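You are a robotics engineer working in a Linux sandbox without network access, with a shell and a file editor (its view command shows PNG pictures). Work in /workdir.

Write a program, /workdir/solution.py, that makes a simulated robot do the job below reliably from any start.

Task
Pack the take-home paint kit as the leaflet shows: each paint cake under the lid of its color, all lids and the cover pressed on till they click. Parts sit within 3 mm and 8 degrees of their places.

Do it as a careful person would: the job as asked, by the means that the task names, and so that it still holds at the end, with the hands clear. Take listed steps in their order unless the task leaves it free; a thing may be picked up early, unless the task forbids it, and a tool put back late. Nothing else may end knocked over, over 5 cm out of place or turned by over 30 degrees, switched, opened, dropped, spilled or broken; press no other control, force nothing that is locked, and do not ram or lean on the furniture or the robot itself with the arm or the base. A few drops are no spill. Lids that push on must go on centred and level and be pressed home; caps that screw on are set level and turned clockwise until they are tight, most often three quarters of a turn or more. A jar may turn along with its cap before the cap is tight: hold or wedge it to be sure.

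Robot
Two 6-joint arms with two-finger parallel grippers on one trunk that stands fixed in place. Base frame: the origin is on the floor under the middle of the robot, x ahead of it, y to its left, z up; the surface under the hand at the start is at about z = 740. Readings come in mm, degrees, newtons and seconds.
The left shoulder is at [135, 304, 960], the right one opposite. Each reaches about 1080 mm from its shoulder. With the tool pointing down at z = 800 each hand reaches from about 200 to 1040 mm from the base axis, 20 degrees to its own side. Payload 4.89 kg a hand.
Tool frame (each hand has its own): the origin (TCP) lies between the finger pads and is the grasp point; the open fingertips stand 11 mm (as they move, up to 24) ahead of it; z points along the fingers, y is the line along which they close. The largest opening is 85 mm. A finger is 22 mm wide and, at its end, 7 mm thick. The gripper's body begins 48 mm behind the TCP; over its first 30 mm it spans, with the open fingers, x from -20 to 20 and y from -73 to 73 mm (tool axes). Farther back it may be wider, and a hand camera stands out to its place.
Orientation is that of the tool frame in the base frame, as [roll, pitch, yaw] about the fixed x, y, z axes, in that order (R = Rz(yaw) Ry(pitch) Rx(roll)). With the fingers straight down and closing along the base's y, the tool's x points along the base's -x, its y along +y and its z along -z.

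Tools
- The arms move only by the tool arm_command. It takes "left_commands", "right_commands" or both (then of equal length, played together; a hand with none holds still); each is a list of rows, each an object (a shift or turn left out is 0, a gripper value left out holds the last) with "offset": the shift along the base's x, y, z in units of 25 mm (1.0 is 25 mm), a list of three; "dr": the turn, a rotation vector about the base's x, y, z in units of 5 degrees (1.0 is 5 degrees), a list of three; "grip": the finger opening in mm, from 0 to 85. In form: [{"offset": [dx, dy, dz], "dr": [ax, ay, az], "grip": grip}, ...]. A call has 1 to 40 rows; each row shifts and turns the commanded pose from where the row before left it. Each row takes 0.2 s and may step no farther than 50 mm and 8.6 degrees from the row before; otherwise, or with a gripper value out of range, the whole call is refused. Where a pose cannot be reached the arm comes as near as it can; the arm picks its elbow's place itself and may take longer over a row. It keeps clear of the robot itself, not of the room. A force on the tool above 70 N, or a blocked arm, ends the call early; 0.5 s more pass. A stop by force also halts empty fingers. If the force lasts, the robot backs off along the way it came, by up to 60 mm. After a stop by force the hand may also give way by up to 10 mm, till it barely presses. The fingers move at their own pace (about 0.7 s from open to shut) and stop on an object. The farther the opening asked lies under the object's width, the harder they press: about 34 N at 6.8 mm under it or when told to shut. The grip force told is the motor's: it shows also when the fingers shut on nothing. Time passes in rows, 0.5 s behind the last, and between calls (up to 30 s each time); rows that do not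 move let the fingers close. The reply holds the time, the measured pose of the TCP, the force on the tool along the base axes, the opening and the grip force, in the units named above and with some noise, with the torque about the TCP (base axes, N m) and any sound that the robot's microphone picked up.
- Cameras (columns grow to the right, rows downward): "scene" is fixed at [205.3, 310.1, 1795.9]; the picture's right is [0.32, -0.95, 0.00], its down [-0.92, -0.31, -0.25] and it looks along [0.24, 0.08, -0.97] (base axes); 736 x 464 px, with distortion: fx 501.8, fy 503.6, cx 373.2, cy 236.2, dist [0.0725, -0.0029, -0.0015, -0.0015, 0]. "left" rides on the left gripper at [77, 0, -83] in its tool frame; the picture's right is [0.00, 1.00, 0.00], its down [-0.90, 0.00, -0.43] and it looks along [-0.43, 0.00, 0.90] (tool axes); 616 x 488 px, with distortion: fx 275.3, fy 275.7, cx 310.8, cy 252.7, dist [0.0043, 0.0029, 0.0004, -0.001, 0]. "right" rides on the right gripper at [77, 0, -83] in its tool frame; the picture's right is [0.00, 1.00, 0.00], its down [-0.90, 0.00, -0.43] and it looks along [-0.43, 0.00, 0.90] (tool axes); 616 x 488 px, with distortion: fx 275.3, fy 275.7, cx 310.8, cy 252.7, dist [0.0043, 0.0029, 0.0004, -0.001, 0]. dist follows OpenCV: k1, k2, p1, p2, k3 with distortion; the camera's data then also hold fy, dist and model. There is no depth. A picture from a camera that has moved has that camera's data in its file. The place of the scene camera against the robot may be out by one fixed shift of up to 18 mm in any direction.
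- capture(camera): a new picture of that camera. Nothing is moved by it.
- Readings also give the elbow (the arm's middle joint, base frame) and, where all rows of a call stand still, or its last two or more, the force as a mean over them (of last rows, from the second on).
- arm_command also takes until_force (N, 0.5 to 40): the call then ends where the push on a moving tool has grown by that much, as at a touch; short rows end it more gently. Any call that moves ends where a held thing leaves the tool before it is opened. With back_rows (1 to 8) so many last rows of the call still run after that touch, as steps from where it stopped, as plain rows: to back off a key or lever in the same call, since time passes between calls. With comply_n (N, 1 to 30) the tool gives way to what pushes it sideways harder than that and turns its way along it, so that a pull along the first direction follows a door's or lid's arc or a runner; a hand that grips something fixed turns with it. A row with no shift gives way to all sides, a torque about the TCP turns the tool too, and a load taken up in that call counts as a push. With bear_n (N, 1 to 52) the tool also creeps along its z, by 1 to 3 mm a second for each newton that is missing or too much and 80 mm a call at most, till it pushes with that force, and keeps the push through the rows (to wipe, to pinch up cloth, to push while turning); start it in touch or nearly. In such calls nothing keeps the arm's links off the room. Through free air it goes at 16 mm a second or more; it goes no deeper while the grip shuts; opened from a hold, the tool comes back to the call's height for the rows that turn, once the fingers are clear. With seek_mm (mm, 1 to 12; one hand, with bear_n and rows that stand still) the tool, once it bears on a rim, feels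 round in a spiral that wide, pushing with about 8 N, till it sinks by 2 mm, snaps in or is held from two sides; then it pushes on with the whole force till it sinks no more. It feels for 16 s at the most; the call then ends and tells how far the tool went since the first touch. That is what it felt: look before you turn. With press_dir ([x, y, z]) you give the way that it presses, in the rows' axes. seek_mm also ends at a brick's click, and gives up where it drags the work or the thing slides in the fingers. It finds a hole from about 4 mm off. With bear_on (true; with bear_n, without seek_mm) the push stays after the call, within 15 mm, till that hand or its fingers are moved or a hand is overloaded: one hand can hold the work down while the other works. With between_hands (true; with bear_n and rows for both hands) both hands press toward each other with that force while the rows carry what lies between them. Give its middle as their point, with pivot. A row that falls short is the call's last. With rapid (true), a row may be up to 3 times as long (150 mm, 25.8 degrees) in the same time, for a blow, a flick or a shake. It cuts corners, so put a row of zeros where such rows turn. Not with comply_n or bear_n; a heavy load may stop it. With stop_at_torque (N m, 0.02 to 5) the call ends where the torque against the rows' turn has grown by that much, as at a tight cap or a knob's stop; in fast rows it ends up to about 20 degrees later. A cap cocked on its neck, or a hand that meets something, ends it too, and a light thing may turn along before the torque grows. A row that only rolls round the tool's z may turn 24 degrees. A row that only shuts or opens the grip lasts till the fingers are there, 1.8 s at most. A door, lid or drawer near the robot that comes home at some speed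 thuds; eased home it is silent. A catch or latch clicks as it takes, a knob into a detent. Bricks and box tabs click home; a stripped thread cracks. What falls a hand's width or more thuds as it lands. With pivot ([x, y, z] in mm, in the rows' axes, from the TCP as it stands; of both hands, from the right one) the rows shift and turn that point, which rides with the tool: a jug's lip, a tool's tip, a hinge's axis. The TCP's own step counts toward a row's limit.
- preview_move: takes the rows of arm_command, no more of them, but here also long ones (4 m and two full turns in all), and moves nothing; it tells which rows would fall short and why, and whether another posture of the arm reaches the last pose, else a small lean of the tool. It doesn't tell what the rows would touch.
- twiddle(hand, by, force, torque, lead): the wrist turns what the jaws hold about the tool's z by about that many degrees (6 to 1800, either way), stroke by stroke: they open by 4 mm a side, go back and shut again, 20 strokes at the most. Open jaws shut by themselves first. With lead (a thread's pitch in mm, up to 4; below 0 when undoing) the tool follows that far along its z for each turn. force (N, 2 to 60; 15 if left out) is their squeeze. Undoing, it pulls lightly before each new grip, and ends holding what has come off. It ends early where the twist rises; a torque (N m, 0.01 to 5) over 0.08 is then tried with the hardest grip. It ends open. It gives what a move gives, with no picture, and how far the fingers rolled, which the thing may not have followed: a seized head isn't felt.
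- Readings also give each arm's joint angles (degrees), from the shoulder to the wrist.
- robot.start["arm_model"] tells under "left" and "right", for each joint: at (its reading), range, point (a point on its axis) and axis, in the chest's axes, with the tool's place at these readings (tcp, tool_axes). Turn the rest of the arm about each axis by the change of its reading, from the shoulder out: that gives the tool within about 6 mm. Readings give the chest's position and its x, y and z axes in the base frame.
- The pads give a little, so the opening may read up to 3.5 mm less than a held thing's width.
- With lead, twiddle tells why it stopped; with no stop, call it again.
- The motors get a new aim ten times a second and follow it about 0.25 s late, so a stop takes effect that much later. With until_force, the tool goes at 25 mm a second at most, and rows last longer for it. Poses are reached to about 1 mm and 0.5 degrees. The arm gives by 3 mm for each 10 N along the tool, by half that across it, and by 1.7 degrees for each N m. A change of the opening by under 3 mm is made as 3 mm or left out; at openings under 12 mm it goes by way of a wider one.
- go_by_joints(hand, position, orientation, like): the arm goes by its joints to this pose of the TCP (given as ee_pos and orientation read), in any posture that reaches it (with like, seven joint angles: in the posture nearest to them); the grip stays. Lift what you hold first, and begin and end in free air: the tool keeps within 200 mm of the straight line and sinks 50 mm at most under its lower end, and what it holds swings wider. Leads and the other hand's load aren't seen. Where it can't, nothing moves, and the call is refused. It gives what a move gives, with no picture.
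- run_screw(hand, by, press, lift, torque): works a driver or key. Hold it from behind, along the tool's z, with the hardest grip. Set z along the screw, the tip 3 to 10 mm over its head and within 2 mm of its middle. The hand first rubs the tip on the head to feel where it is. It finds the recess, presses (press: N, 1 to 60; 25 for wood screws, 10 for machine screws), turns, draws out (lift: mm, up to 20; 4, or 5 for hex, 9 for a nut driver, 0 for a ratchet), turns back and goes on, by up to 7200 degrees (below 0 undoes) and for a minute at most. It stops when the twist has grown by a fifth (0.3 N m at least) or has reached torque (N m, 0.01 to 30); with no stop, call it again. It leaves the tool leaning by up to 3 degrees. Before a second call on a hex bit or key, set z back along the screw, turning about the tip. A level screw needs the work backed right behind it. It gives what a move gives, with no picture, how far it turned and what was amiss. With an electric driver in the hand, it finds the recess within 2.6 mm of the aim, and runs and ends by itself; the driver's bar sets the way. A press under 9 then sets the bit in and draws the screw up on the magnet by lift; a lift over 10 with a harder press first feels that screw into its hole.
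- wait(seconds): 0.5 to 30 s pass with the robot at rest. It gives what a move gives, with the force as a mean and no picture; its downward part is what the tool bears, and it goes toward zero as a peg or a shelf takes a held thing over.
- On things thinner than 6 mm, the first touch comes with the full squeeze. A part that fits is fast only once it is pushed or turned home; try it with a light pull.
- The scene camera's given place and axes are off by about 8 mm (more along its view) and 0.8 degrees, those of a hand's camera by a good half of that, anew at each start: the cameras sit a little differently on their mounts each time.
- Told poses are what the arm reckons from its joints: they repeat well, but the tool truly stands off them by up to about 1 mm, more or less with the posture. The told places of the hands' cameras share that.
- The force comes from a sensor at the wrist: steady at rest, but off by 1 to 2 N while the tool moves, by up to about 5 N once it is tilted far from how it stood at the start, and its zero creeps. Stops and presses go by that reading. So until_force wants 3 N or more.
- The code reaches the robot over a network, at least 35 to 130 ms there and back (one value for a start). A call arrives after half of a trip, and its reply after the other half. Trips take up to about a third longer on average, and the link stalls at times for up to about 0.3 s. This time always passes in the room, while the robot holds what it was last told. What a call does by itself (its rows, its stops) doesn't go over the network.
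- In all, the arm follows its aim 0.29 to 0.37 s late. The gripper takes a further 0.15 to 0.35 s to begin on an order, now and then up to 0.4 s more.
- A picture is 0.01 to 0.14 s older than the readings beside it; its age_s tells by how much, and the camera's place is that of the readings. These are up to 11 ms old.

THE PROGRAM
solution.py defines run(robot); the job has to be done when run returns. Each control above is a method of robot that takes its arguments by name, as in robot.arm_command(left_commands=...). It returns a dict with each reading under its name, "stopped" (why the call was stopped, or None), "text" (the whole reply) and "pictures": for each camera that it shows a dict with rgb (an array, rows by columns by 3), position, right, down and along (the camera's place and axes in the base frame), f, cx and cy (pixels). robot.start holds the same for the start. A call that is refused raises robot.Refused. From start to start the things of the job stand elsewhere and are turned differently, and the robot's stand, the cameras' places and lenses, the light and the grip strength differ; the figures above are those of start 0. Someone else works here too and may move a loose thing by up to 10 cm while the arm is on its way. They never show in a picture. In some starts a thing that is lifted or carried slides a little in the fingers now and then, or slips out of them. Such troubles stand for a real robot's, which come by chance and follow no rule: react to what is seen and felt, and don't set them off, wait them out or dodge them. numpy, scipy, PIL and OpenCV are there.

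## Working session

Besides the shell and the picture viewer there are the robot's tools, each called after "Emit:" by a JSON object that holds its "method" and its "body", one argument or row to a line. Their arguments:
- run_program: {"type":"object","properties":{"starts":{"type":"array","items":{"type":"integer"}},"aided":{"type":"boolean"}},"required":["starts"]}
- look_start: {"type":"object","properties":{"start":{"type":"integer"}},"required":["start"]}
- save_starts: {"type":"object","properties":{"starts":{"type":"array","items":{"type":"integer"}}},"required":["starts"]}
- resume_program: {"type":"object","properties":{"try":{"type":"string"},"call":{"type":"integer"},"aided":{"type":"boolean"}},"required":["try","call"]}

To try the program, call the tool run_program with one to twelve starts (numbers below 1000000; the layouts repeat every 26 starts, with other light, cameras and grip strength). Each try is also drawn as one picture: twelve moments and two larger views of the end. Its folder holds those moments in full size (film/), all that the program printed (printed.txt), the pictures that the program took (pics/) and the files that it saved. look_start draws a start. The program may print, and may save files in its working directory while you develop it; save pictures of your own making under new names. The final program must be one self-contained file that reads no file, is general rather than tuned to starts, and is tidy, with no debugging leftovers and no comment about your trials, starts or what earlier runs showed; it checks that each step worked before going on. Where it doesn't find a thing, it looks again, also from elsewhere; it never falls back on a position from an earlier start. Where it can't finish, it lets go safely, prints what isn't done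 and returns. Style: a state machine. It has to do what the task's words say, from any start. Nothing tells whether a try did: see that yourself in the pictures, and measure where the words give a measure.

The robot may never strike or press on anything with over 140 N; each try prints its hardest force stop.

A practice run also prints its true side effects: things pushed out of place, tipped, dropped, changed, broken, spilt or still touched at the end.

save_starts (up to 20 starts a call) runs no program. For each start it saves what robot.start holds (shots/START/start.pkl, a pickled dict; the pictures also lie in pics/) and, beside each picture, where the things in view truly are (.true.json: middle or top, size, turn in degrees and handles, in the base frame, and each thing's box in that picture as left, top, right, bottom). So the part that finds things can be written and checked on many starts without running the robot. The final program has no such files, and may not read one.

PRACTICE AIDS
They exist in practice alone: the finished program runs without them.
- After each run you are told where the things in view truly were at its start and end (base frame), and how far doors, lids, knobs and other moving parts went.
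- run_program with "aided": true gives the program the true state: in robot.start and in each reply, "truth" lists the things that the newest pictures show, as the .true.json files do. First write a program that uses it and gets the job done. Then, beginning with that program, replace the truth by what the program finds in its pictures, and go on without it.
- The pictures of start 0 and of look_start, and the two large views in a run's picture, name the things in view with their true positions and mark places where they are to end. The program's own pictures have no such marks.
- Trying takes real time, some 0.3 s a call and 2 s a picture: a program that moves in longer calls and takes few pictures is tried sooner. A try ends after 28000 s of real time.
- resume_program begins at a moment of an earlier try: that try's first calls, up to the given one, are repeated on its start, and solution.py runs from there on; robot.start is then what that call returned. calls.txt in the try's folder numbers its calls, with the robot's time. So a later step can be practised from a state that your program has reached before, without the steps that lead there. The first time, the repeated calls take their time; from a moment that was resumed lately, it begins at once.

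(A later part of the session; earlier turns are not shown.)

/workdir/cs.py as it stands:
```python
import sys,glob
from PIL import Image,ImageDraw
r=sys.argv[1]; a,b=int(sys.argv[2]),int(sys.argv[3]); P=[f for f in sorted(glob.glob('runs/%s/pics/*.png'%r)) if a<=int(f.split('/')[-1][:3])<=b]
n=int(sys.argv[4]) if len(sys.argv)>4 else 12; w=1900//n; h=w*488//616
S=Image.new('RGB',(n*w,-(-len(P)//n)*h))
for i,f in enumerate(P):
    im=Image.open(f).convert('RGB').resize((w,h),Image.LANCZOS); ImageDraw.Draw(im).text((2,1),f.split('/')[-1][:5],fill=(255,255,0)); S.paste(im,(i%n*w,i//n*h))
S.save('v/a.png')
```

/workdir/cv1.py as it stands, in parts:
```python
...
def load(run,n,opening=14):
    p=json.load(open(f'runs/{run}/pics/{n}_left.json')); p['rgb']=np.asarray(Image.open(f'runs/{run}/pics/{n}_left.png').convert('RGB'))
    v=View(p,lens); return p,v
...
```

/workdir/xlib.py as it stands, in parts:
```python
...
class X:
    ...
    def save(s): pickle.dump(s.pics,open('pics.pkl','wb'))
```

```bash
cd /workdir && sed -n 1487,1927p solution.py
```

```text
class Job(Workplace):
    """Each state is a method that does one step, checks it and names the next state."""

    def __init__(self, robot):
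        super().__init__(robot)
        self.part = self.parts[0]
        self.move = None
        self.held = None  # the pose of the held part in the tool frame
        self.insertions = 0
        self.jolted = False  # whether the board may have shifted
        self.inspected = False

    def run(self):
        state, trouble, steps = State.FIND_TRAY, "it takes too many steps", 0
        while state is not State.DONE and steps < MOST_STEPS:
            steps += 1
            try:
                state = getattr(self, state.name.lower())()
            except (Setback, self.robot.Refused, np.linalg.LinAlgError) as setback:
                trouble = setback
                self.part.setbacks += 1
                state = State.RECOVER if self.part.setbacks <= MOST_SETBACKS else State.DONE
        self.finish(trouble)

    def find_tray(self):
        for views in filter(None, self.overviews()):
            matches = [spot_tray(view, np.array([650, 150]), 720, 4, np.arange(0, 360, 6)) for view in views]
            score, rough = max(matches, key=lambda match: match[0])
            if score < 0.7:
                continue
            self.home = min(self.arms, key=lambda arm: length(origin(rough) - arm.base))
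            self.take_over(self.home)
            for view in self.views([(origin(rough), 380, self.outward(origin(rough)), 0)]):
                yaws = heading(rough[:3, 0]) + np.add.outer((0, 180), np.arange(-8, 9, 2)).ravel()
                score, tray = spot_tray(view, origin(rough), 220, 2, yaws)
                if score > 0.6:
                    tray, marks = fit_tray(view, tray, np.array([9, 9, 9, 1, 1, 3]), (4, 3, 2))
                    if len(marks[0]) > 0.55 * len(EDGE_POINTS):
                        self.tray = pose(np.append(origin(tray)[:2], TABLE_Z - TABLE), heading(tray[:3, 0]) * Z)
                        self.leaflet = leaflet_stand(self.tray @ pose((145, 0, TABLE)), 320)
                        return State.CALIBRATE
        raise Setback("the tray is not to be seen")

    def calibrate(self):
        arm, views = self.arm, self.tray_views()
        arm.tray, mount = fit_mount(views, self.tray, self.packed())
        arm.lens = Lens(mount, white_balance(views, arm.tray, mount), calibrated=True)
        self.adopt(arm.tray)
        other = self.other(arm)
        if not other.lens.calibrated and length((origin(self.tray) - other.base)[:2]) < 1000:
            self.take_over(other)
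            return State.CALIBRATE
        return State.FIND if self.placed() else State.SURVEY

    def survey(self):
        self.take_over(self.home)
        loose, views = self.unpacked(), []
        for x, distance in [(-30, 310), (-150, 260), (90, 260), (-30, 430)]:
            views += self.table_views(x, distance)
            self.leaflet = leaflet_stand(spot_leaflet(views, self.tray), LEAFLET_HALF)
            survey = self.search(views)
            for part in loose:
                part.at, part.sure = None if part.stand is None else self.tray @ part.stand, False
            for colour in COLOURS:
                group = [part for part in loose if part.colour == colour and part.at is None]
                for part, (at, agreement) in zip(group, group and survey.locate(group, self.placed())):
                    if agreement > SEEN:
                        part.at, part.sure = at, agreement > SURE and at[2, 2] > 0.999
            if len(self.placed()) == len(self.parts):
                break
        if self.part.at is None:
            self.part.setbacks += MOST_SETBACKS // 3
            raise Setback("it is not to be seen")
        return State.CHOOSE

    def track(self):
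        """See whether the board has shifted, and the tray with it."""
        self.take_over(self.nearest_arm(origin(self.tray)))
        centre, self.jolted = origin(self.tray), False
        for view in self.views([(centre, 250, self.outward(centre), 0)]):
            _, rough = spot_tray(view, centre, 250, 1.5, heading(self.tray[:3, 0]) + np.arange(-12, 13, 1.5))
            guesses = [] if rough is None else [shifted(rough, (centre[2] - rough[2, 3]) * Z)]
            self.retrack(view, 1.5, guesses=guesses)
        return State.FIND

    def choose(self):
        left = self.unpacked()
        if not left:
            return State.DONE
        self.part = left[0]
        if self.part.setbacks > MOST_SETBACKS:
            raise Setback("it cannot be brought to its place")
        return State.INSPECT if len(left) == 1 and not self.inspected else State.FIND

    def find(self):
        """Look closely at a part unless it is known to stand upright on level ground."""
        part = self.part
        if self.jolted:
            return State.TRACK
        if part.at is None:
            return State.SURVEY
        if part.sure:
            return State.PLAN
        self.take_over(self.nearest_arm(origin(part.at)))
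        for _ in range(3):
            views = self.close_views(part)
            survey = self.search(views)
            at, agreement = max(survey.refine(part, part.at), *survey.locate([part], self.placed(part)),
                                key=lambda fit: fit[1])
            if agreement < SEEN:
                break
            near = length(origin(at) - origin(part.at)) < 20
            facing_its_ends = at[2, 2] > 0.97 or angle(at[:3, 2], part.at[:3, 2]) % 155 < 25
            part.at = at
            if near and facing_its_ends:
                part.at, part.sure = right_way_round(part, survey.sights, at), True
                return State.PLAN
        part.at = part.stand = None
        raise Setback("it is no longer where it was")

    def plan(self):
        if self.part is not self.unpacked()[0]:  # it was only in the way, and its turn comes later
            return State.CHOOSE
        if self.fits(self.part, self.part.at) and (self.part.snapped or not self.part.click):
            return State.VERIFY
        if self.part is self.cover:
            self.take_over(self.nearest_arm(origin(self.cover.at)))
            if best_drag(self.arm, self.cover, self.ground(self.arm, self.cover)):
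                return State.DRAG
        move = self.next_move(self.part)
        if move is None:
            caught = self.part.drop and self.fits(self.part, self.part.at, 4)
            return State.SETTLE if caught and len(self.part.nudges) < 3 else State.NUDGE
        if move.arm is not self.arm:
            self.take_over(move.arm)
            return State.PLAN if self.arm.lens.calibrated else State.CALIBRATE
        self.part, self.move = move.part, move
        return State.AIM if self.part.sure else State.FIND

    def hover(self, tool, terrain, load=None, asides=(0,)):
        """Travel to the lowest free pose over a tool pose, if possible with a step aside for a better view."""
        self.arm.aimed = tool
        for rise, aside in product(HOVER + np.array([0, 15, 35, 60]), asides):
            above = withdrawn(tool, rise)
            poses = np.array([above, shifted(above, -aside * unit(tool[:3, 0] * (1, 1, 0)))])
            free = (self.arm.reaches(poses, 2) & self.arm.roams(poses, terrain, load)).all()
            if free and self.arm.free_route(poses[1], terrain, load) is not None:
                return self.arm.travel(poses[1], terrain, load)
        raise Setback("the hand cannot get above it")

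    def touch(self, aside=0):
        """Put the shut fingertips lightly on top of the current part."""
        part, arm = self.part, self.arm
        height = part.peak()[2]
        tool = fingertips_on(arm, origin(part.at) + aside + height * Z, self.ground(arm, part))
        arm.grip = 0.0
        self.hover(tool, self.airway(arm))
        arm.go(shifted(tool, 8 * Z))
        if not arm.go(shifted(tool, -(height + 8) * Z), 2, until_force=4)["stopped"]:
            raise Setback("the fingers did not meet it")

    def drag(self):
        """Draw the cover nearer by its handle."""
        part, arm = self.part, self.arm
        tool, target = best_drag(arm, part, self.ground(arm, part))
        arm.grip = WIDE
        self.hover(tool, self.airway(arm))
        self.close_on(tool, part.holds[0].width)
        if arm.squeezes:
            arm.go(shifted(arm.tool, origin(target) - origin(part.at) + 1.5 * Z), 5, until_force=12)
            part.at = target
        arm.set_grip(arm.opening + 20)
        arm.go(withdrawn(arm.tool, HOVER), 15)
        part.sure = False
        return self.detour()

    def nudge(self):
        """With the fingertips on top of it, roll or push a part that cannot be taken toward free room."""
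        part = self.part
        self.take_over(self.nearest_arm(origin(part.at)))
        arm, self.jolted = self.arm, True
        ways = ways_out(arm, part, self.ground(arm, part))
        tries = sum(length(spot - origin(part.at)) < 8 for spot in part.nudges)
        way = ways[tries % len(ways)]
        part.nudges.append(origin(part.at))
        self.touch(-3 * way)
        arm.go(shifted(arm.tool, 30 * way), 1.5, bear_n=6, press_dir=[0, 0, -1])
        arm.go(shifted(arm.tool, HOVER * Z), 15)
        part.at, part.sure = shifted(part.at, 15 * way), False
        return self.detour()

    def detour(self):
        """Count a move that did not bring the part to its place."""
        self.part.setbacks += 1
        return State.CHOOSE

    def aim(self):
        """Look at the part once more from right above it."""
        part, move = self.part, self.move
        self.arm.grip = move.opening
        self.hover(move.source @ move.grasp, self.airway(self.arm))
        view, hidden = sight = self.sight(self.arm.look(), part, move.source)
        if sample(hidden, view.project(place(move.source, part.pieces[0].points)), 1).mean() > 0.5:
            return State.GRASP  # from here it cannot be told from what is behind it
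        doubt = (2, 2, 0.05, 0.05, 0.05, 3) if levelled(part, part.at, 0.5) is not None else (1, 1, 0.5, 1, 1, 1)
        at, agreement = fit_part(part, [sight], move.source, doubt, (6, 3, 2, 2))
        if agreement < SEEN or length(origin(at) - origin(move.source)) > 4:
            raise Setback("it is not where it was")
        if at[2, 2] > 0.7 and right_way_round(part, [sight], at) is not at:
            part.at = part.reversed(at)
            return State.PLAN
        part.at = move.source = at
        return State.GRASP

    def close_on(self, tool, width):
        """Go gently down to a tool pose and squeeze a thing there; returns where the tool stood."""
        arm, near = self.arm, withdrawn(tool, 28)
        stopped = arm.follow(np.concatenate([line(arm.tool, near, 5), line(near, tool, 5)]), until_force=5)["stopped"]
        if length(origin(tool) - origin(arm.tool)) > 3.5:
            raise Setback("the fingers met something")
        if stopped:
            arm.go(withdrawn(arm.tool, 1))
        tool = arm.tool
        arm.set_grip(width - SQUEEZE)
        return tool

    def grasp(self):
        part, move, arm = self.part, self.move, self.arm
        held = np.linalg.inv(self.close_on(move.source @ move.grasp, move.width)) @ move.source
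        held[1, 3] = np.linalg.inv(move.grasp)[1, 3]  # the fingers centre it
        if not arm.squeezes or abs(arm.opening - move.width + 0.5) > (2.2 if move.final else 4):
            raise Setback("the fingers did not close on it")
        self.held, self.insertions, part.stand = held, 0, None
        self.inspected &= part is self.cover
        if arm.go(withdrawn(arm.tool, HOVER), 20)["stopped"]:
            raise Setback("it did not come up with the fingers")
        return State.CARRY

    def carry(self):
        self.check_hold()
        tool = self.move.target @ np.linalg.inv(self.held)
        sag = 10 * (self.part is self.cover)  # its rim sweeps over all the parts, and it may slide down
        load = place(self.held, self.part.shell) - sag * tool[2, :3]
        self.hover(tool, self.airway(self.arm, self.part), load, (35, 0))
        self.check_hold()
        return State.ALIGN

    def holding(self):
        return self.held is not None and self.arm.squeezes

    def check_hold(self):
        if not self.holding():
            raise Setback("it slipped out of the fingers")

    def align(self):
        """Measure in one picture both how the part sits in the hand and where its place is."""
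        part, move, view = self.part, self.move, self.arm.look()
        axes = np.kron(np.eye(2), view.tool[:3, :3])
        firm, slid, twisted = (0.5, 0.7, 0.4, 1, 1, 1), (4, 0.7, 4, 1, 1, 1), (5, 1.5, 5, 5, 12, 5)
        doubts = [axes @ np.diag(np.square(doubt)) @ axes.T for doubt in (firm, slid, twisted)]
        expected = view.tool @ self.held
        at, agreement = fit_expected(part, [self.sight(view, part, expected)], expected, doubts)
        if agreement > SEEN:
            self.held = np.linalg.inv(view.tool) @ at
        elif move.final and agreement < SEEN / 2:
            raise Setback("it has shifted in the fingers")
        if move.final:
            hiding = part.hulls(at)[:1 if part is self.cover else None]
            self.retrack(view, 3, hiding)
            hiding += [hull for other in self.placed(part, self.cover) for hull in other.hulls(other.at)]
            tray, _ = fit_tray(view, self.tray, np.array([1.5, 1.5, 0.25, 0.1, 0.1, 0.4]), (4, 2, 2), hiding)
            seats = shifted(tray @ part.goal, part.drop * Z) @ part.spins()
            move.target = seats[length(gap(move.target, seats)[:, 3:]).argmin()]
        return State.INSERT

    def insert(self):
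        """Lower the part until it touches, and check by the depth that it went in."""
        part, move, arm = self.part, self.move, self.arm
        seat = move.target @ np.linalg.inv(self.held)
        rim = (part.entry - part.drop) * move.final

        def height():
            return arm.tool[2, 3] - seat[2, 3]

        self.insertions += 1
        part.snapped = arm.clicked = False
        low = HOVER - height() + part.depth(arm.tool @ self.held) - part.depth(move.target)
        if low > 3:  # it has slid down in the fingers
            arm.go(shifted(arm.tool, low * Z))
        arm.go(shifted(seat, height() * Z))
        if not arm.go(shifted(seat, (rim + 4) * Z), 5, until_force=6)["stopped"]:
            if move.final and part.drop:
                for aside in np.outer((0, 1, -1, 2, -2), move.target[:3, 2]):
                    if aside.any():
                        arm.go(shifted(seat, aside + (rim + 4) * Z))
                    if not arm.go(shifted(seat, aside), 2, until_force=3.5)["stopped"] or height() < 1.5:
                        break
            else:
                arm.go(shifted(seat, -4 * Z), 2, until_force=5)
                if move.final and height() > rim / 2:
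                    arm.send(np.zeros((3, 6)), bear_n=10, seek_mm=3, press_dir=[0, 0, -1])
        self.check_hold()
        if height() < (rim / 2 if move.final else 15):
            return State.RELEASE
        arm.go(shifted(arm.tool, HOVER * Z), 20)
        if self.insertions > 3:
            raise Setback("it does not go in")
        return State.CARRY

    def release(self):
        part, move, arm = self.part, self.move, self.arm
        arm.set_grip(move.release)
        part.at, part.sure, self.held = shifted(move.target, -part.drop * move.final * Z), False, None
        arm.go(withdrawn(arm.tool, HOVER), 15)
        if move.final:
            return State.VERIFY
        part.rests.append(part.at)
        return self.detour()

    def in_place(self, part, views):
        """Whether pictures show a part in its place; if not, note where it seems to be."""
        sights = [self.sight(view, part, part.at) for view in views]
        doubts = (0.7, 0.7, 0.6, 1.5, 1.5, 1.5), (4, 4, 4, 1.5, 1.5, 1.5), (4, 4, 4, 12, 12, 12)
        at, agreement = fit_expected(part, sights, part.at, doubts, self.tray)
        at = right_way_round(part, sights, at)
        if agreement > 0.3 and self.fits(part, at):
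            return True
        part.at, part.sure = at, False
        return False

    def snapped(self):
        """Whether the current part has been heard to click home."""
        self.part.snapped |= self.arm.clicked
        self.arm.clicked = False
        return self.part.snapped

    def verify(self):
        """Check that a part sits in its place; one that fell the last bit has to be seen from the side."""
        part = self.part
        if not self.snapped() and (part.drop or not self.in_place(part, [self.arm.look()])):
            part.at = self.goal(part)
            if not self.in_place(part, self.close_views(part)):
                raise Setback("it does not sit right")
        if part.click and not self.snapped():
            return State.PRESS
        part.done = True
        return State.CHOOSE

    def settle(self):
        """Stroke a lying part that has caught on the end of its slot toward its low end."""
        part, arm, goal = self.part, self.arm, self.goal(self.part)
        way = -np.copysign(1, part.at[2, 2]) * goal[:3, 2]
        part.nudges.append(origin(part.at))
        self.touch()
        arm.go(shifted(arm.tool, 14 * way), 1, bear_n=6, press_dir=[0, 0, -1])
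        arm.go(shifted(arm.tool, HOVER * Z), 15)
        part.at, part.sure, self.jolted = goal, False, True
        return self.detour()

    def press(self):
        """Press a lid or the cover home with the shut fingertips."""
        part, arm = self.part, self.arm
        self.touch()
        for more in (0, 8, 16):
            if not self.snapped():
                arm.send(np.zeros((3, 6)), bear_n=part.click + more, press_dir=[0, 0, -1])
        arm.go(shifted(arm.tool, HOVER * Z))
        if not self.snapped():
            raise Setback("it did not click")
        part.done = True
        return State.CHOOSE

    def inspect(self):
        """Before the cover goes on, see that all else is still in its place."""
        self.take_over(self.home)
        self.track()
        centre = origin(self.tray)
        views = self.views([(centre, 200, self.outward(centre) + swing, 0) for swing in (-70, 0, 70)])
        for part in self.parts[:-1]:
            lidded = any(other.click and other.done and other.colour == part.colour for other in self.parts[:-1])
            if (part.click or not lidded) and not self.in_place(part, views):
                part.done = False
                part.setbacks += 1
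        self.inspected = True
        return State.CHOOSE

    def recover(self):
        """Get the hand clear after a setback, and go on from what it holds."""
        part, arm = self.part, self.arm
        arm.failures.append(arm.aimed)
        arm.send(np.zeros((3, 6)))
        if self.held is not None and not self.holding():
            part.at, self.held = arm.tool @ self.held, None
            part.at[2, 3] = self.ground(arm, part).height(origin(part.at)) + part.depth(part.at)
        if self.held is None and arm.squeezes:
            arm.set_grip(arm.opening + 8)
        if arm.tool[2, 3] < TABLE_Z + 90:
            arm.go(withdrawn(arm.tool, HOVER), 15)
        if not arm.reaches(arm.tool):  # stretched out so far that no route begins there
            arm.go(shifted(arm.tool, 60 * unit(arm.base - origin(arm.tool))), 15)
        part.sure, self.jolted = False, True
        if self.held is not None:
            return State.PUT_BACK
        if self.tray is None or not self.home.lens.calibrated:
            self.tray, self.jolted = None, False
            return State.FIND_TRAY
        return State.FIND

    def put_back(self):
        """Aim the held part at a free spot, or else at where it came from."""
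        part, move, arm = self.part, self.move, self.arm
        terrain = self.ground(arm, part)
        move.target, move.final, self.insertions = move.source, False, 0
        for up in part.stances[:3] + [move.source[2, :3]]:
            targets = resting_places(part, up, self.tray, terrain, [arm])
            costs, releases = stations(arm, targets @ np.linalg.inv(self.held), move.width, (9, 4), terrain)
            if np.isfinite(costs).any():
                move.target, move.release = targets[costs.argmin()], releases[costs.argmin()]
                break
        return State.CARRY

    def finish(self, trouble):
        """Let go of what is held, clear the hands and tell what is not done."""
        arm = self.arm
        with suppress(Setback, self.robot.Refused):
            if self.holding():
                arm.go(shifted(arm.tool, (TABLE_Z - arm.tool[2, 3]) * Z), 4, until_force=4)
            if arm.squeezes:
                arm.set_grip(arm.opening + 8)
            if arm.tool[2, 3] < TABLE_Z + 90:
                arm.go(withdrawn(arm.tool, HOVER), 15)
            self.park(arm)
        left = [part.name for part in self.unpacked()]
        if left:
            print(f"Stopped at the {self.part.name}: {trouble}. Not done: {', '.join(left)}.")
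        else:
            print("The paint kit is packed.")


def run(robot):
    Job(robot).run()
```

```bash
cd /workdir && python cs.py 040_start1586 60 999 12 && cp v/a.png v/c1586.png; ls runs/040_start1586/pics | head; cat runs/040_start1586/pics/$(ls runs/040_start1586/pics | grep json | tail -1)
```

```text
000_left.json
000_left.png
000_right.json
000_right.png
000_scene.json
000_scene.png
004_left.json
004_left.png
006_left.json
006_left.png
{"position": [433.9, 495.3, 952.6], "right": [-0.0048, 1.0, 0.0023], "down": [0.9147, 0.0034, 0.4041], "along": [0.4041, 0.0041, -0.9147], "f": 275.3, "cx": 310.8, "cy": 252.7, "fy": 275.7, "dist": [0.0043, 0.0029, 0.0004, -0.001, 0], "model": "radial", "age_s": 0.038}
```

View /workdir/v/c1586.png

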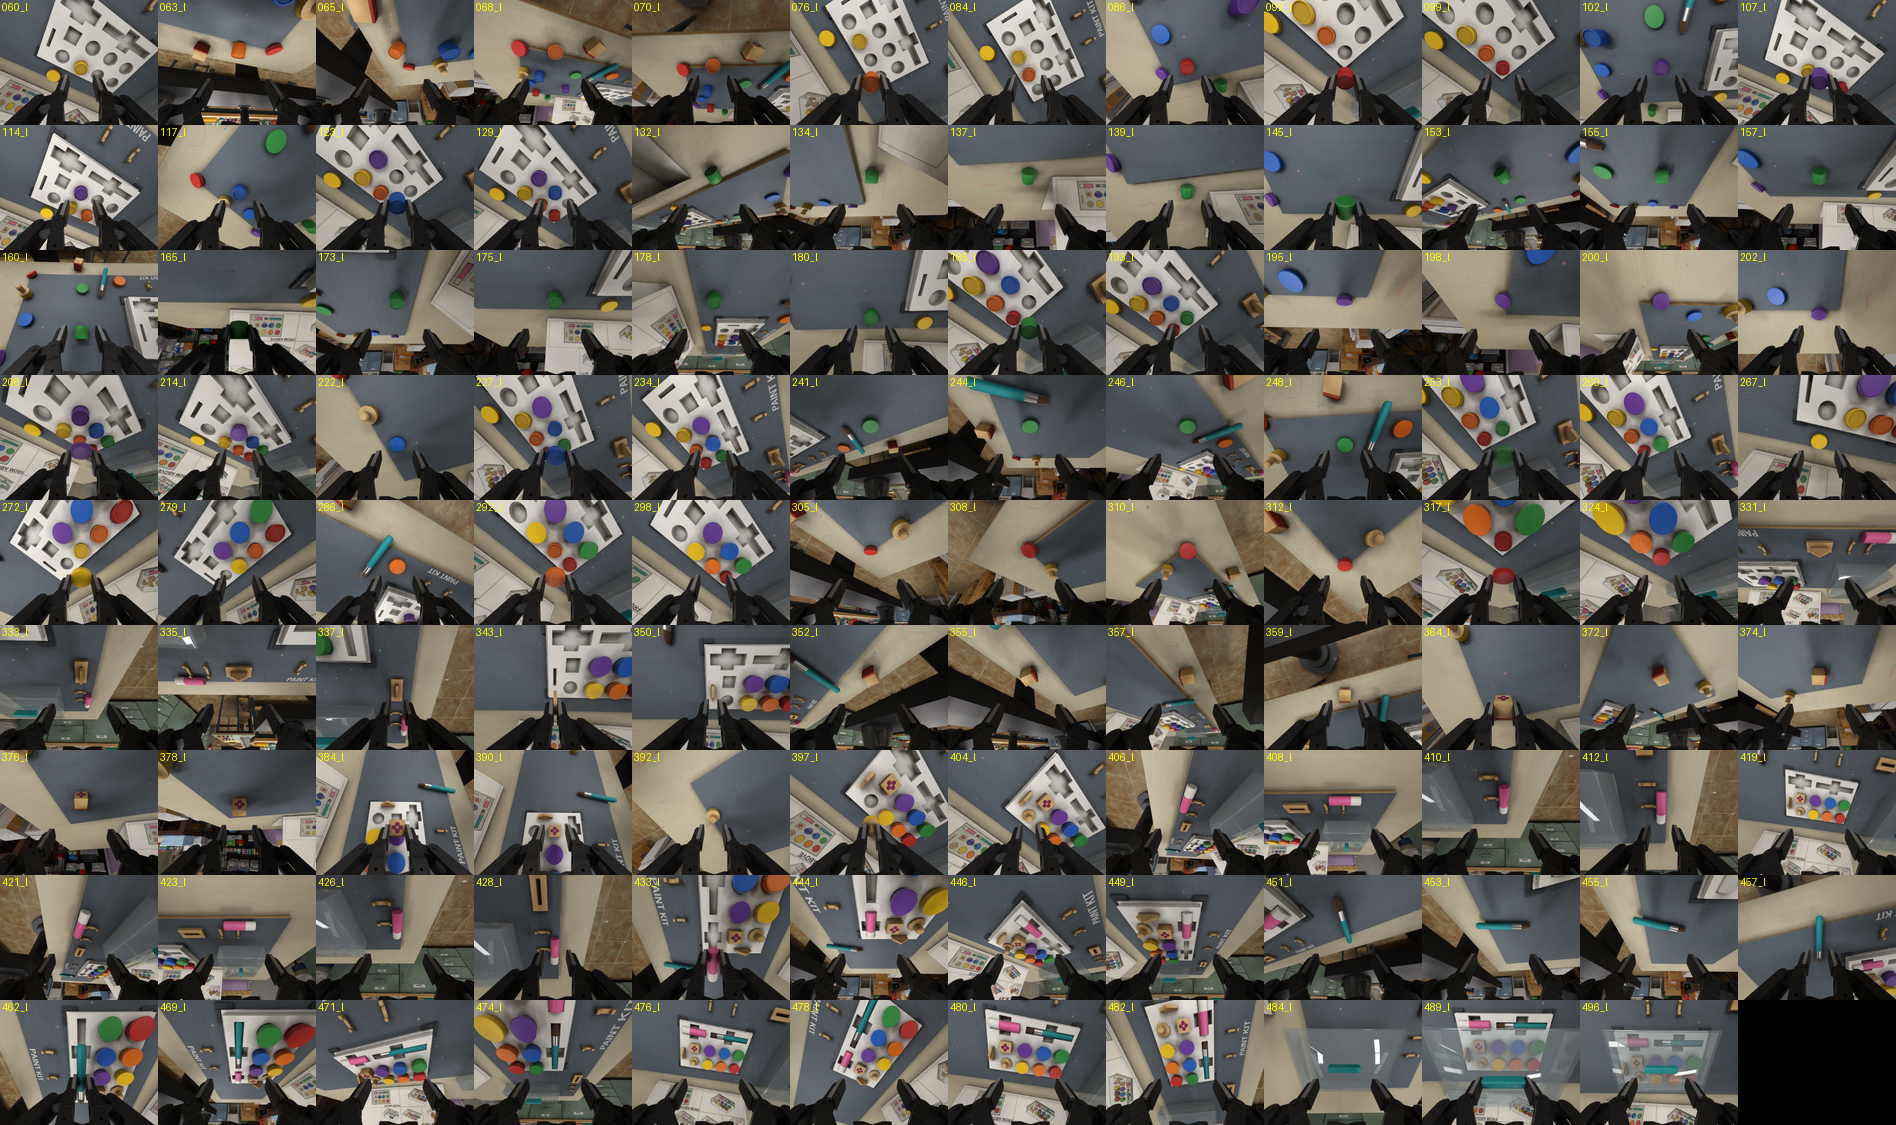

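```bash
cd /workdir && python cs.py 040_start1586 405 434 4 && cp v/a.png v/c2.png; sed -n 368,396p runs/040_start1586/calls.txt; for n in 408 410 412 419 426 428; do echo $n; cut -c1-45 runs/040_start1586/pics/${n}_left.json; echo; done
```

```text
368 688.6 s arm_command
369 689.8 s arm_command
370 691.1 s arm_command
371 692.4 s arm_command
372 695.3 s arm_command
373 695.5 s capture
374 700.1 s arm_command
375 700.2 s capture
376 703.1 s arm_command
377 703.2 s capture
378 706.5 s arm_command
379 706.6 s capture
380 709.6 s arm_command
381 709.7 s capture
382 712.4 s arm_command
383 713.9 s arm_command
384 715.2 s arm_command
385 721.5 s arm_command
386 721.8 s capture
387 723.8 s arm_command
388 726.1 s arm_command
389 727.8 s arm_command
390 728.7 s arm_command
391 730.3 s arm_command
392 731.2 s arm_command
393 732.9 s arm_command
394 734.1 s arm_command
395 735.7 s arm_command
396 737.2 s arm_command
408
{"position": [239.8, 801.8, 889.3], "right": 

410
{"position": [343.6, 695.4, 888.9], "right": 

412
{"position": [342.6, 746.6, 909.9], "right": 

419
{"position": [445.8, 486.0, 1010.6], "right":

426
{"position": [341.6, 695.1, 889.5], "right": 

428
{"position": [342.1, 698.4, 909.8], "right": 
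```

View /workdir/v/c2.png

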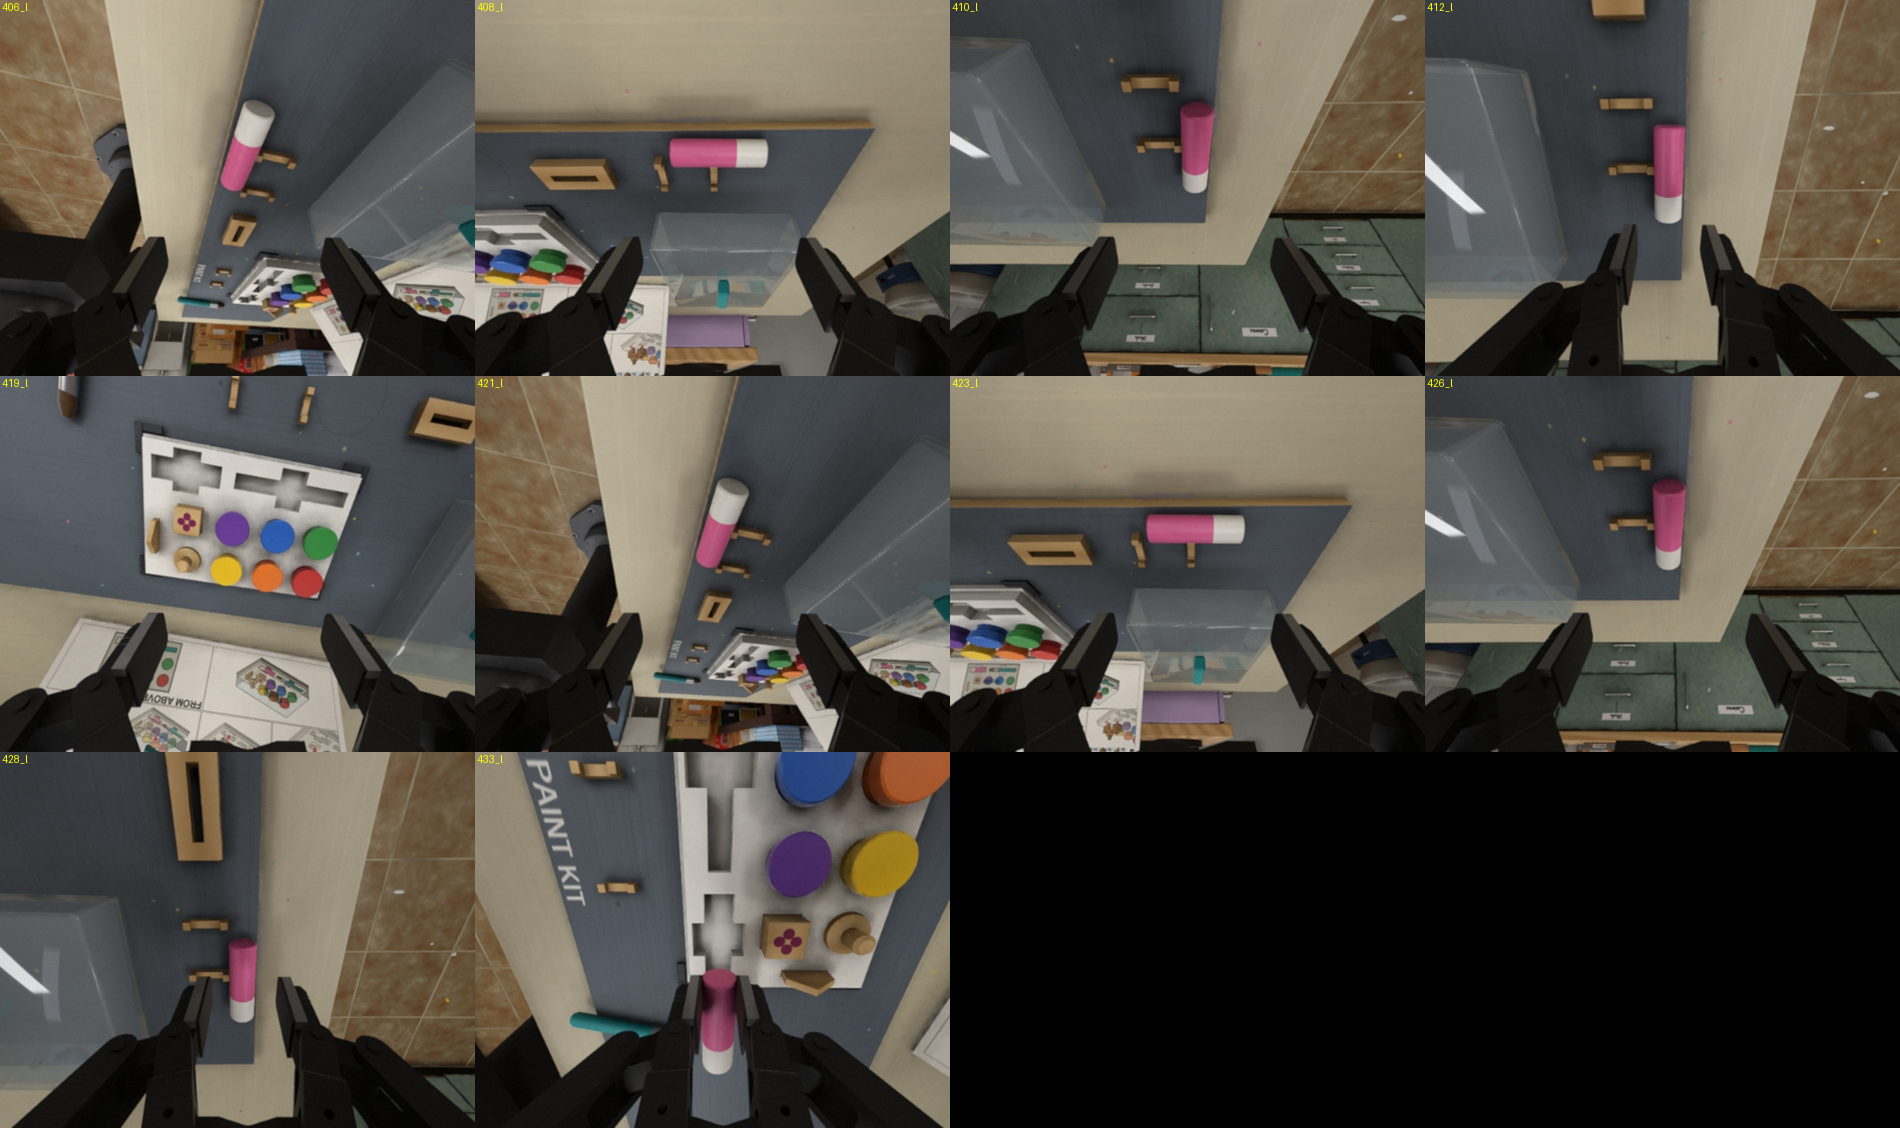

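```bash
cd /workdir && cat > rc.py <<'E'
import glob,json,numpy as np
for r in sorted(glob.glob('runs/040_start*'),key=lambda r:int(r.split('start')[1])):
    fs=sorted(glob.glob(r+'/pics/*_left.json')+glob.glob(r+'/pics/*_right.json'),key=lambda f:f.split('/')[-1])
    L=[(f.split('/')[-1][:-5],json.load(open(f))) for f in fs]
    print(r.split('start')[1],[(n,round(j['position'][2]),round(j['along'][2],2)) for n,j in L if 1004<j['position'][2]<1018 and int(n[:3])>20])
E
python rc.py
```

```text
1586 [('023_left', 1012, -0.9), ('419_left', 1011, -0.9), ('476_left', 1010, -0.9)]
3901 [('023_left', 1012, -0.9), ('063_left', 1011, -0.9), ('414_left', 1012, -0.9)]
7152 [('023_left', 1011, -0.9), ('027_right', 1014, -0.9), ('044_right', 1014, -0.9), ('425_left', 1011, -0.9)]
10925 [('023_left', 1012, -0.9), ('027_right', 1013, -0.9), ('044_right', 1014, -0.9), ('198_right', 1013, -0.9), ('424_left', 1011, -0.9)]
20209 [('024_left', 1011, -0.9), ('143_right', 1014, -0.9), ('441_left', 1012, -0.9)]
32093 [('023_left', 1012, -0.9), ('055_left', 1006, -0.91), ('058_left', 1005, -0.71), ('063_left', 1006, -0.9), ('074_left', 1009, -0.9), ('416_left', 1010, -0.9)]
65010 [('024_right', 1014, -0.9), ('028_left', 1011, -0.9), ('046_left', 1011, -0.9), ('124_right', 1014, -0.9), ('421_right', 1012, -0.9)]
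86670 [('023_left', 1012, -0.9), ('380_left', 1011, -0.9)]
182013 [('023_right', 1013, -0.9), ('415_right', 1013, -0.9)]
312016 [('024_right', 1014, -0.9), ('422_right', 1013, -0.9)]
650019 [('023_left', 1011, -0.9), ('056_left', 1004, -0.71), ('397_left', 1012, -0.9)]
910022 [('024_left', 1011, -0.9), ('090_left', 1012, -0.9), ('412_left', 1011, -0.9)]
```

```bash
cd /workdir && cat > rc2.py <<'E'
import glob
from PIL import Image,ImageDraw
cases=[(3901,63),(10925,198),(20209,143),(65010,124),(910022,90),(32093,74)]
n=8; w=237; h=w*488//616
S=Image.new('RGB',(n*w,len(cases)*h))
for k,(s,c) in enumerate(cases):
    P=[f for f in sorted(glob.glob('runs/040_start%d/pics/*.png'%s))]
    i=[int(f.split('/')[-1][:3]) for f in P].index(c)
    for j,f in enumerate(P[i-4:i+4]):
        im=Image.open(f).convert('RGB').resize((w,h),Image.LANCZOS); ImageDraw.Draw(im).text((2,1),'%d %s'%(s,f.split('/')[-1][:5]),fill=(255,255,0)); S.paste(im,(j*w,k*h))
S.save('v/c3.png')
E
python rc2.py
```

```text
(no output)
```

View /workdir/v/c3.png

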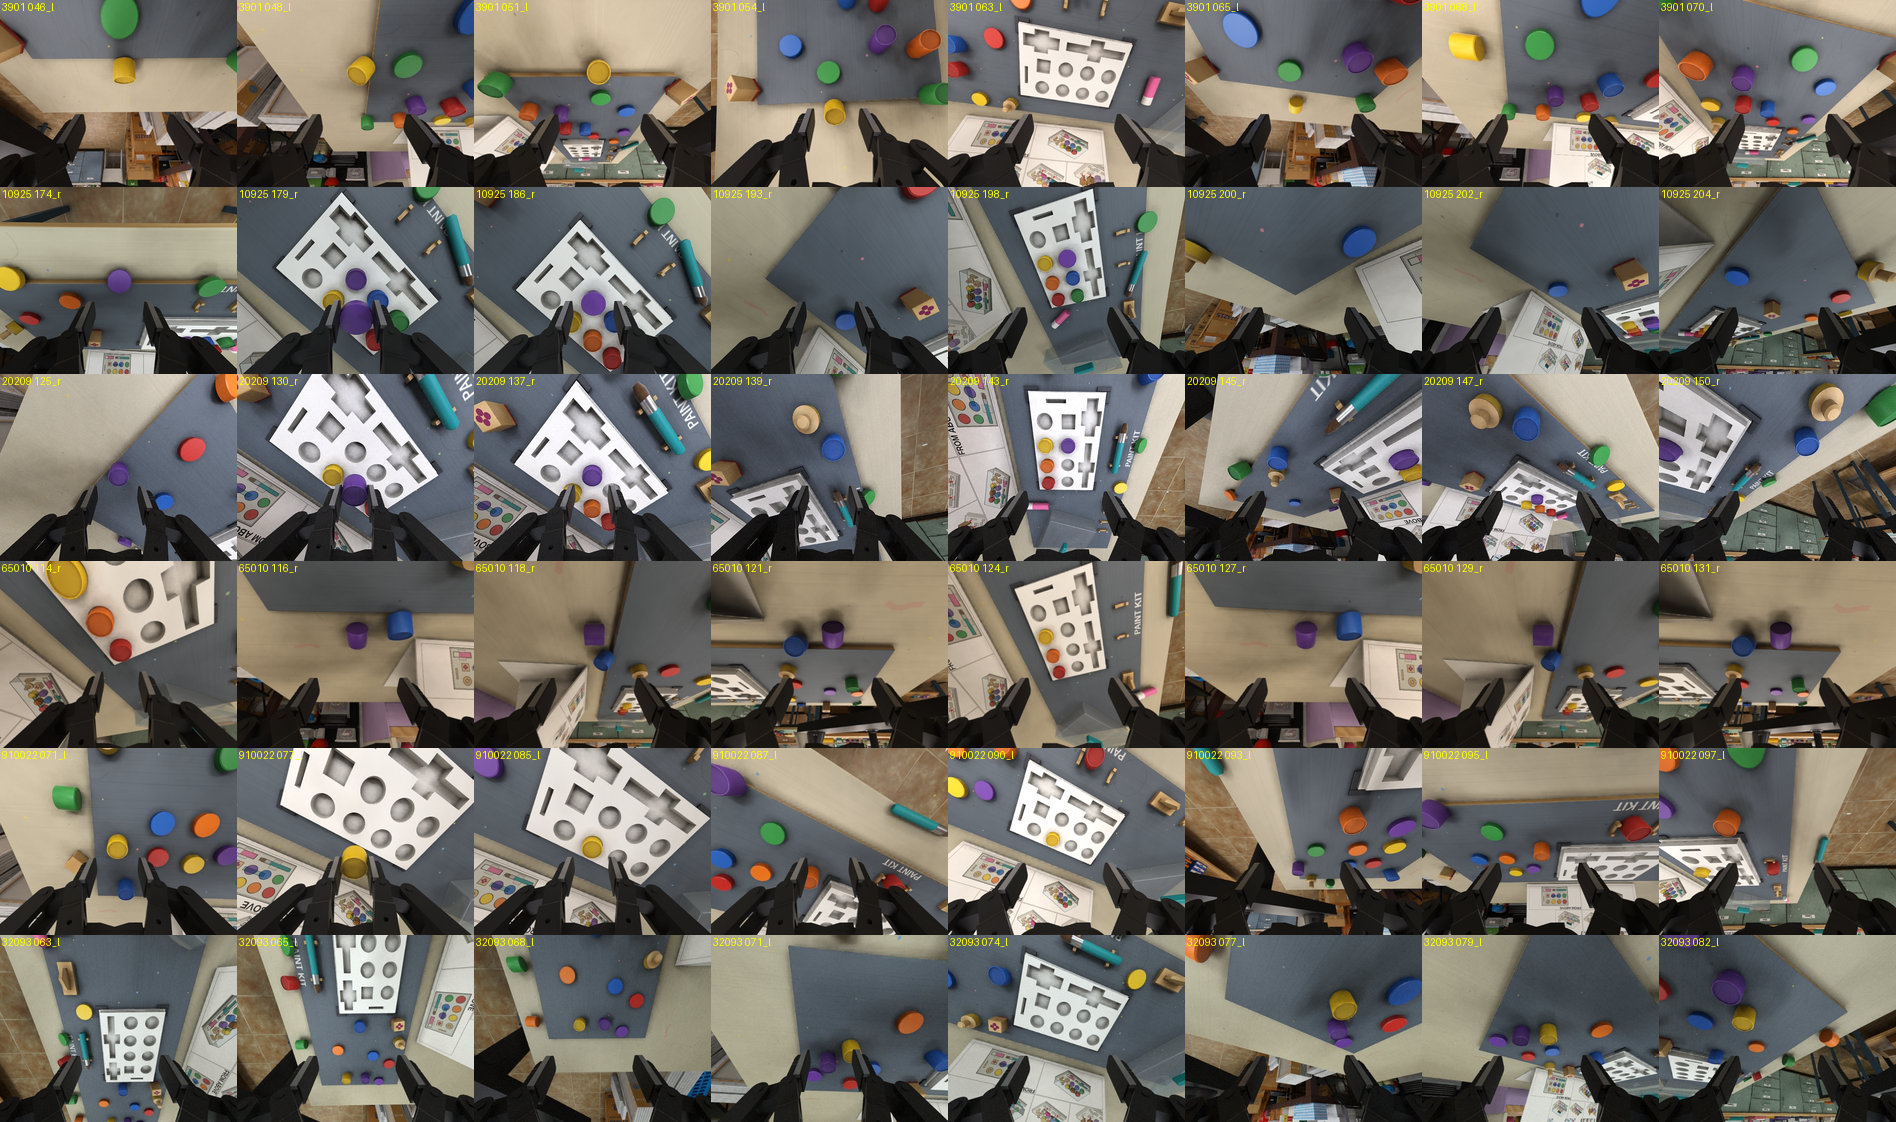

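```bash
cd /workdir && python cs.py 040_start3901 44 110 6 && cp v/a.png v/c4.png; sed -n 34,56p runs/040_start3901/calls.txt; ls runs/040_start3901/pics | grep png | sed -n 18,32p | tr '\n' ' '; for n in 054 065; do cat runs/040_start3901/pics/${n}_left.json | cut -c1-160; echo; done
```

```text
34 50.9 s arm_command
35 50.9 s capture
36 63.8 s arm_command
37 63.8 s capture
38 67.1 s arm_command
39 67.2 s capture
40 70.5 s arm_command
41 70.5 s capture
42 77.6 s arm_command
43 77.6 s capture
44 80.3 s arm_command
45 81.8 s arm_command
46 83.1 s arm_command
47 84.8 s arm_command
48 86.1 s arm_command
49 89.0 s arm_command
50 89.0 s capture
51 93.7 s arm_command
52 93.8 s capture
53 97.1 s arm_command
54 97.1 s capture
55 100.5 s arm_command
56 100.5 s capture
038_left.png 040_left.png 043_left.png 046_left.png 048_left.png 051_left.png 054_left.png 063_left.png 065_left.png 068_left.png 070_left.png 073_left.png 075_left.png 078_left.png 081_left.png {"position": [460.1, 76.2, 936.2], "right": [0.999, -0.0438, 0.0023], "down": [-0.0436, -0.9973, -0.0578], "along": [0.0048, 0.0577, -0.9983], "f": 275.3, "cx":

{"position": [458.7, 239.9, 899.1], "right": [0.9796, 0.2005, 0.0058], "down": [0.1241, -0.6287, 0.7677], "along": [0.1576, -0.7514, -0.6408], "f": 275.3, "cx":
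```

View /workdir/v/c4.png

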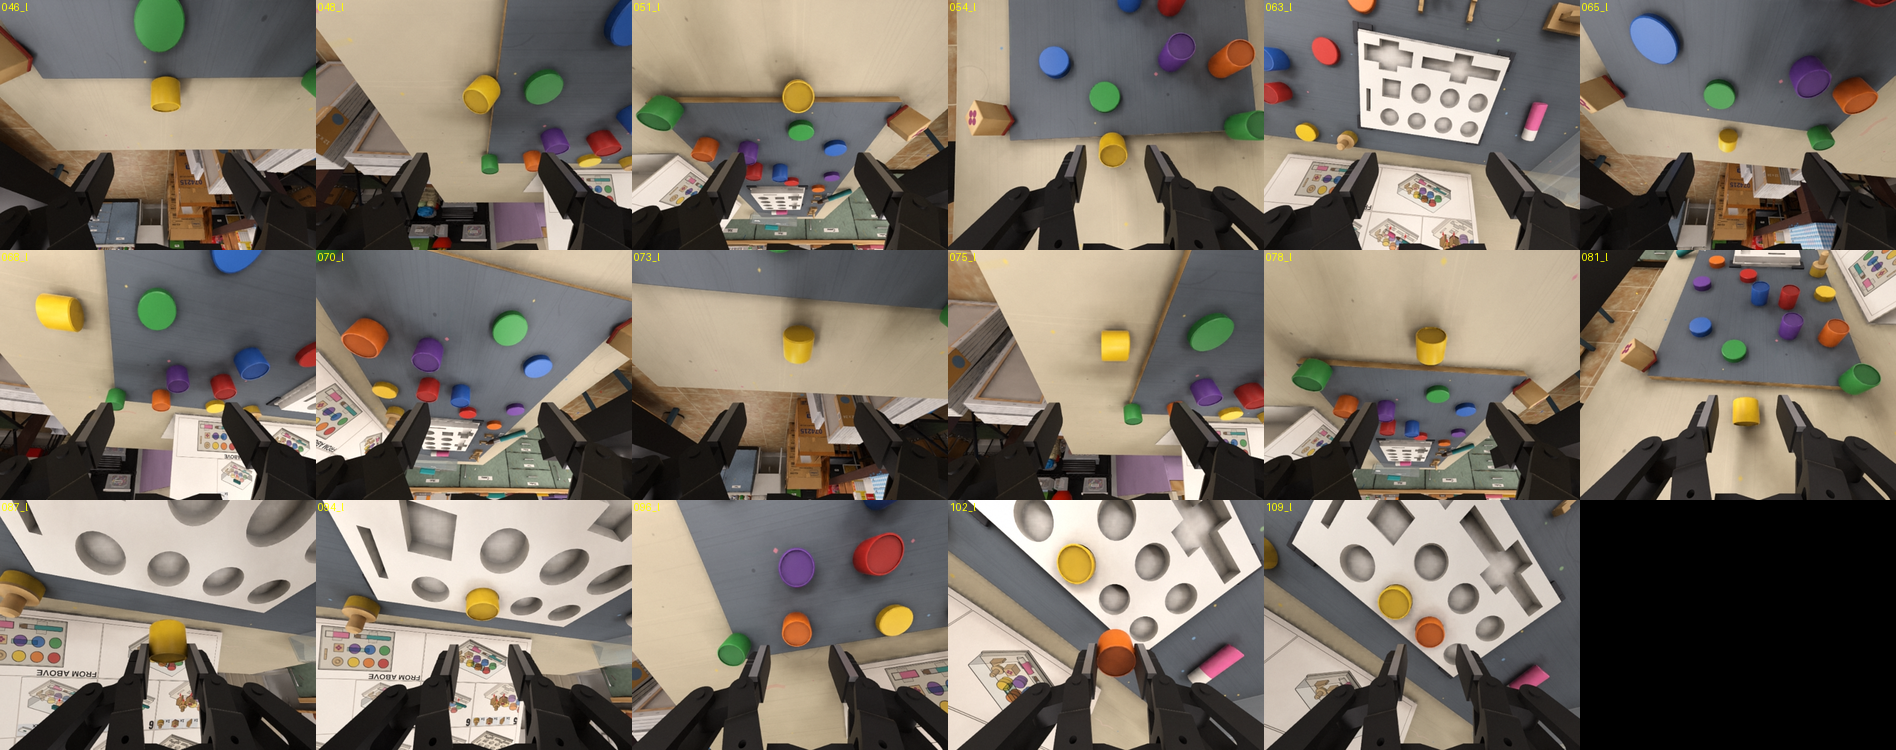

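```bash
cd /workdir && cat > rc3.py <<'E'
import glob,json,numpy as np
from PIL import Image,ImageDraw
track={1586:'476_left',3901:'414_left',7152:'425_left',10925:'424_left',20209:'441_left',32093:'416_left',65010:'421_right',86670:'380_left',182013:'415_right',312016:'422_right',650019:'397_left',910022:'412_left'}
w=316;h=w*488//616
S=Image.new('RGB',(6*w,4*h))
for k,(s,t) in enumerate(track.items()):
    r='runs/040_start%d/pics/'%s
    j=json.load(open(r+t+'.json')); p=np.array(j['position']);a=np.array(j['along']); c=p+a*(765-p[2])/a[2]
    fs=sorted(glob.glob(r+'*_left.json')+glob.glob(r+'*_right.json'),key=lambda f:f.split('/')[-1])
    near=[]
    for f in fs:
        j=json.load(open(f)); p=np.array(j['position']);R=np.array([j['right'],j['down'],j['along']]).T
        z=-0.43*R[:,1]+0.9*R[:,2]; x=-0.9*R[:,1]-0.43*R[:,2]
        tcp=p-77*x+83*z; g=tcp+z*(775-tcp[2])/z[2]
        near.append((f,np.linalg.norm(g[:2]-c[:2])<115 and tcp[2]<875))
    pairs=[near[i+1][0] for i in range(len(near)-1) if near[i][1] and near[i+1][1] and 5<=int(near[i+1][0].split('/')[-1][:3])-int(near[i][0].split('/')[-1][:3])<=12]
    keep=[];
    for f in pairs:
        if not keep or fs.index(f)-fs.index(keep[-1])>1: keep.append(f)
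    for m,f in enumerate([keep[5][:-4]+'png', fs[fs.index(r+t+'.json')+2][:-4]+'png']):
        im=Image.open(f).convert('RGB').resize((w,h),Image.LANCZOS); ImageDraw.Draw(im).text((2,1),'%d %s'%(s,f.split('/')[-1][:5]),fill=(255,255,0)); S.paste(im,(((k%3)*2+m)*w,k//3*h))
S.save('v/c5.png')
E
python rc3.py
```

```text
(no output)
```

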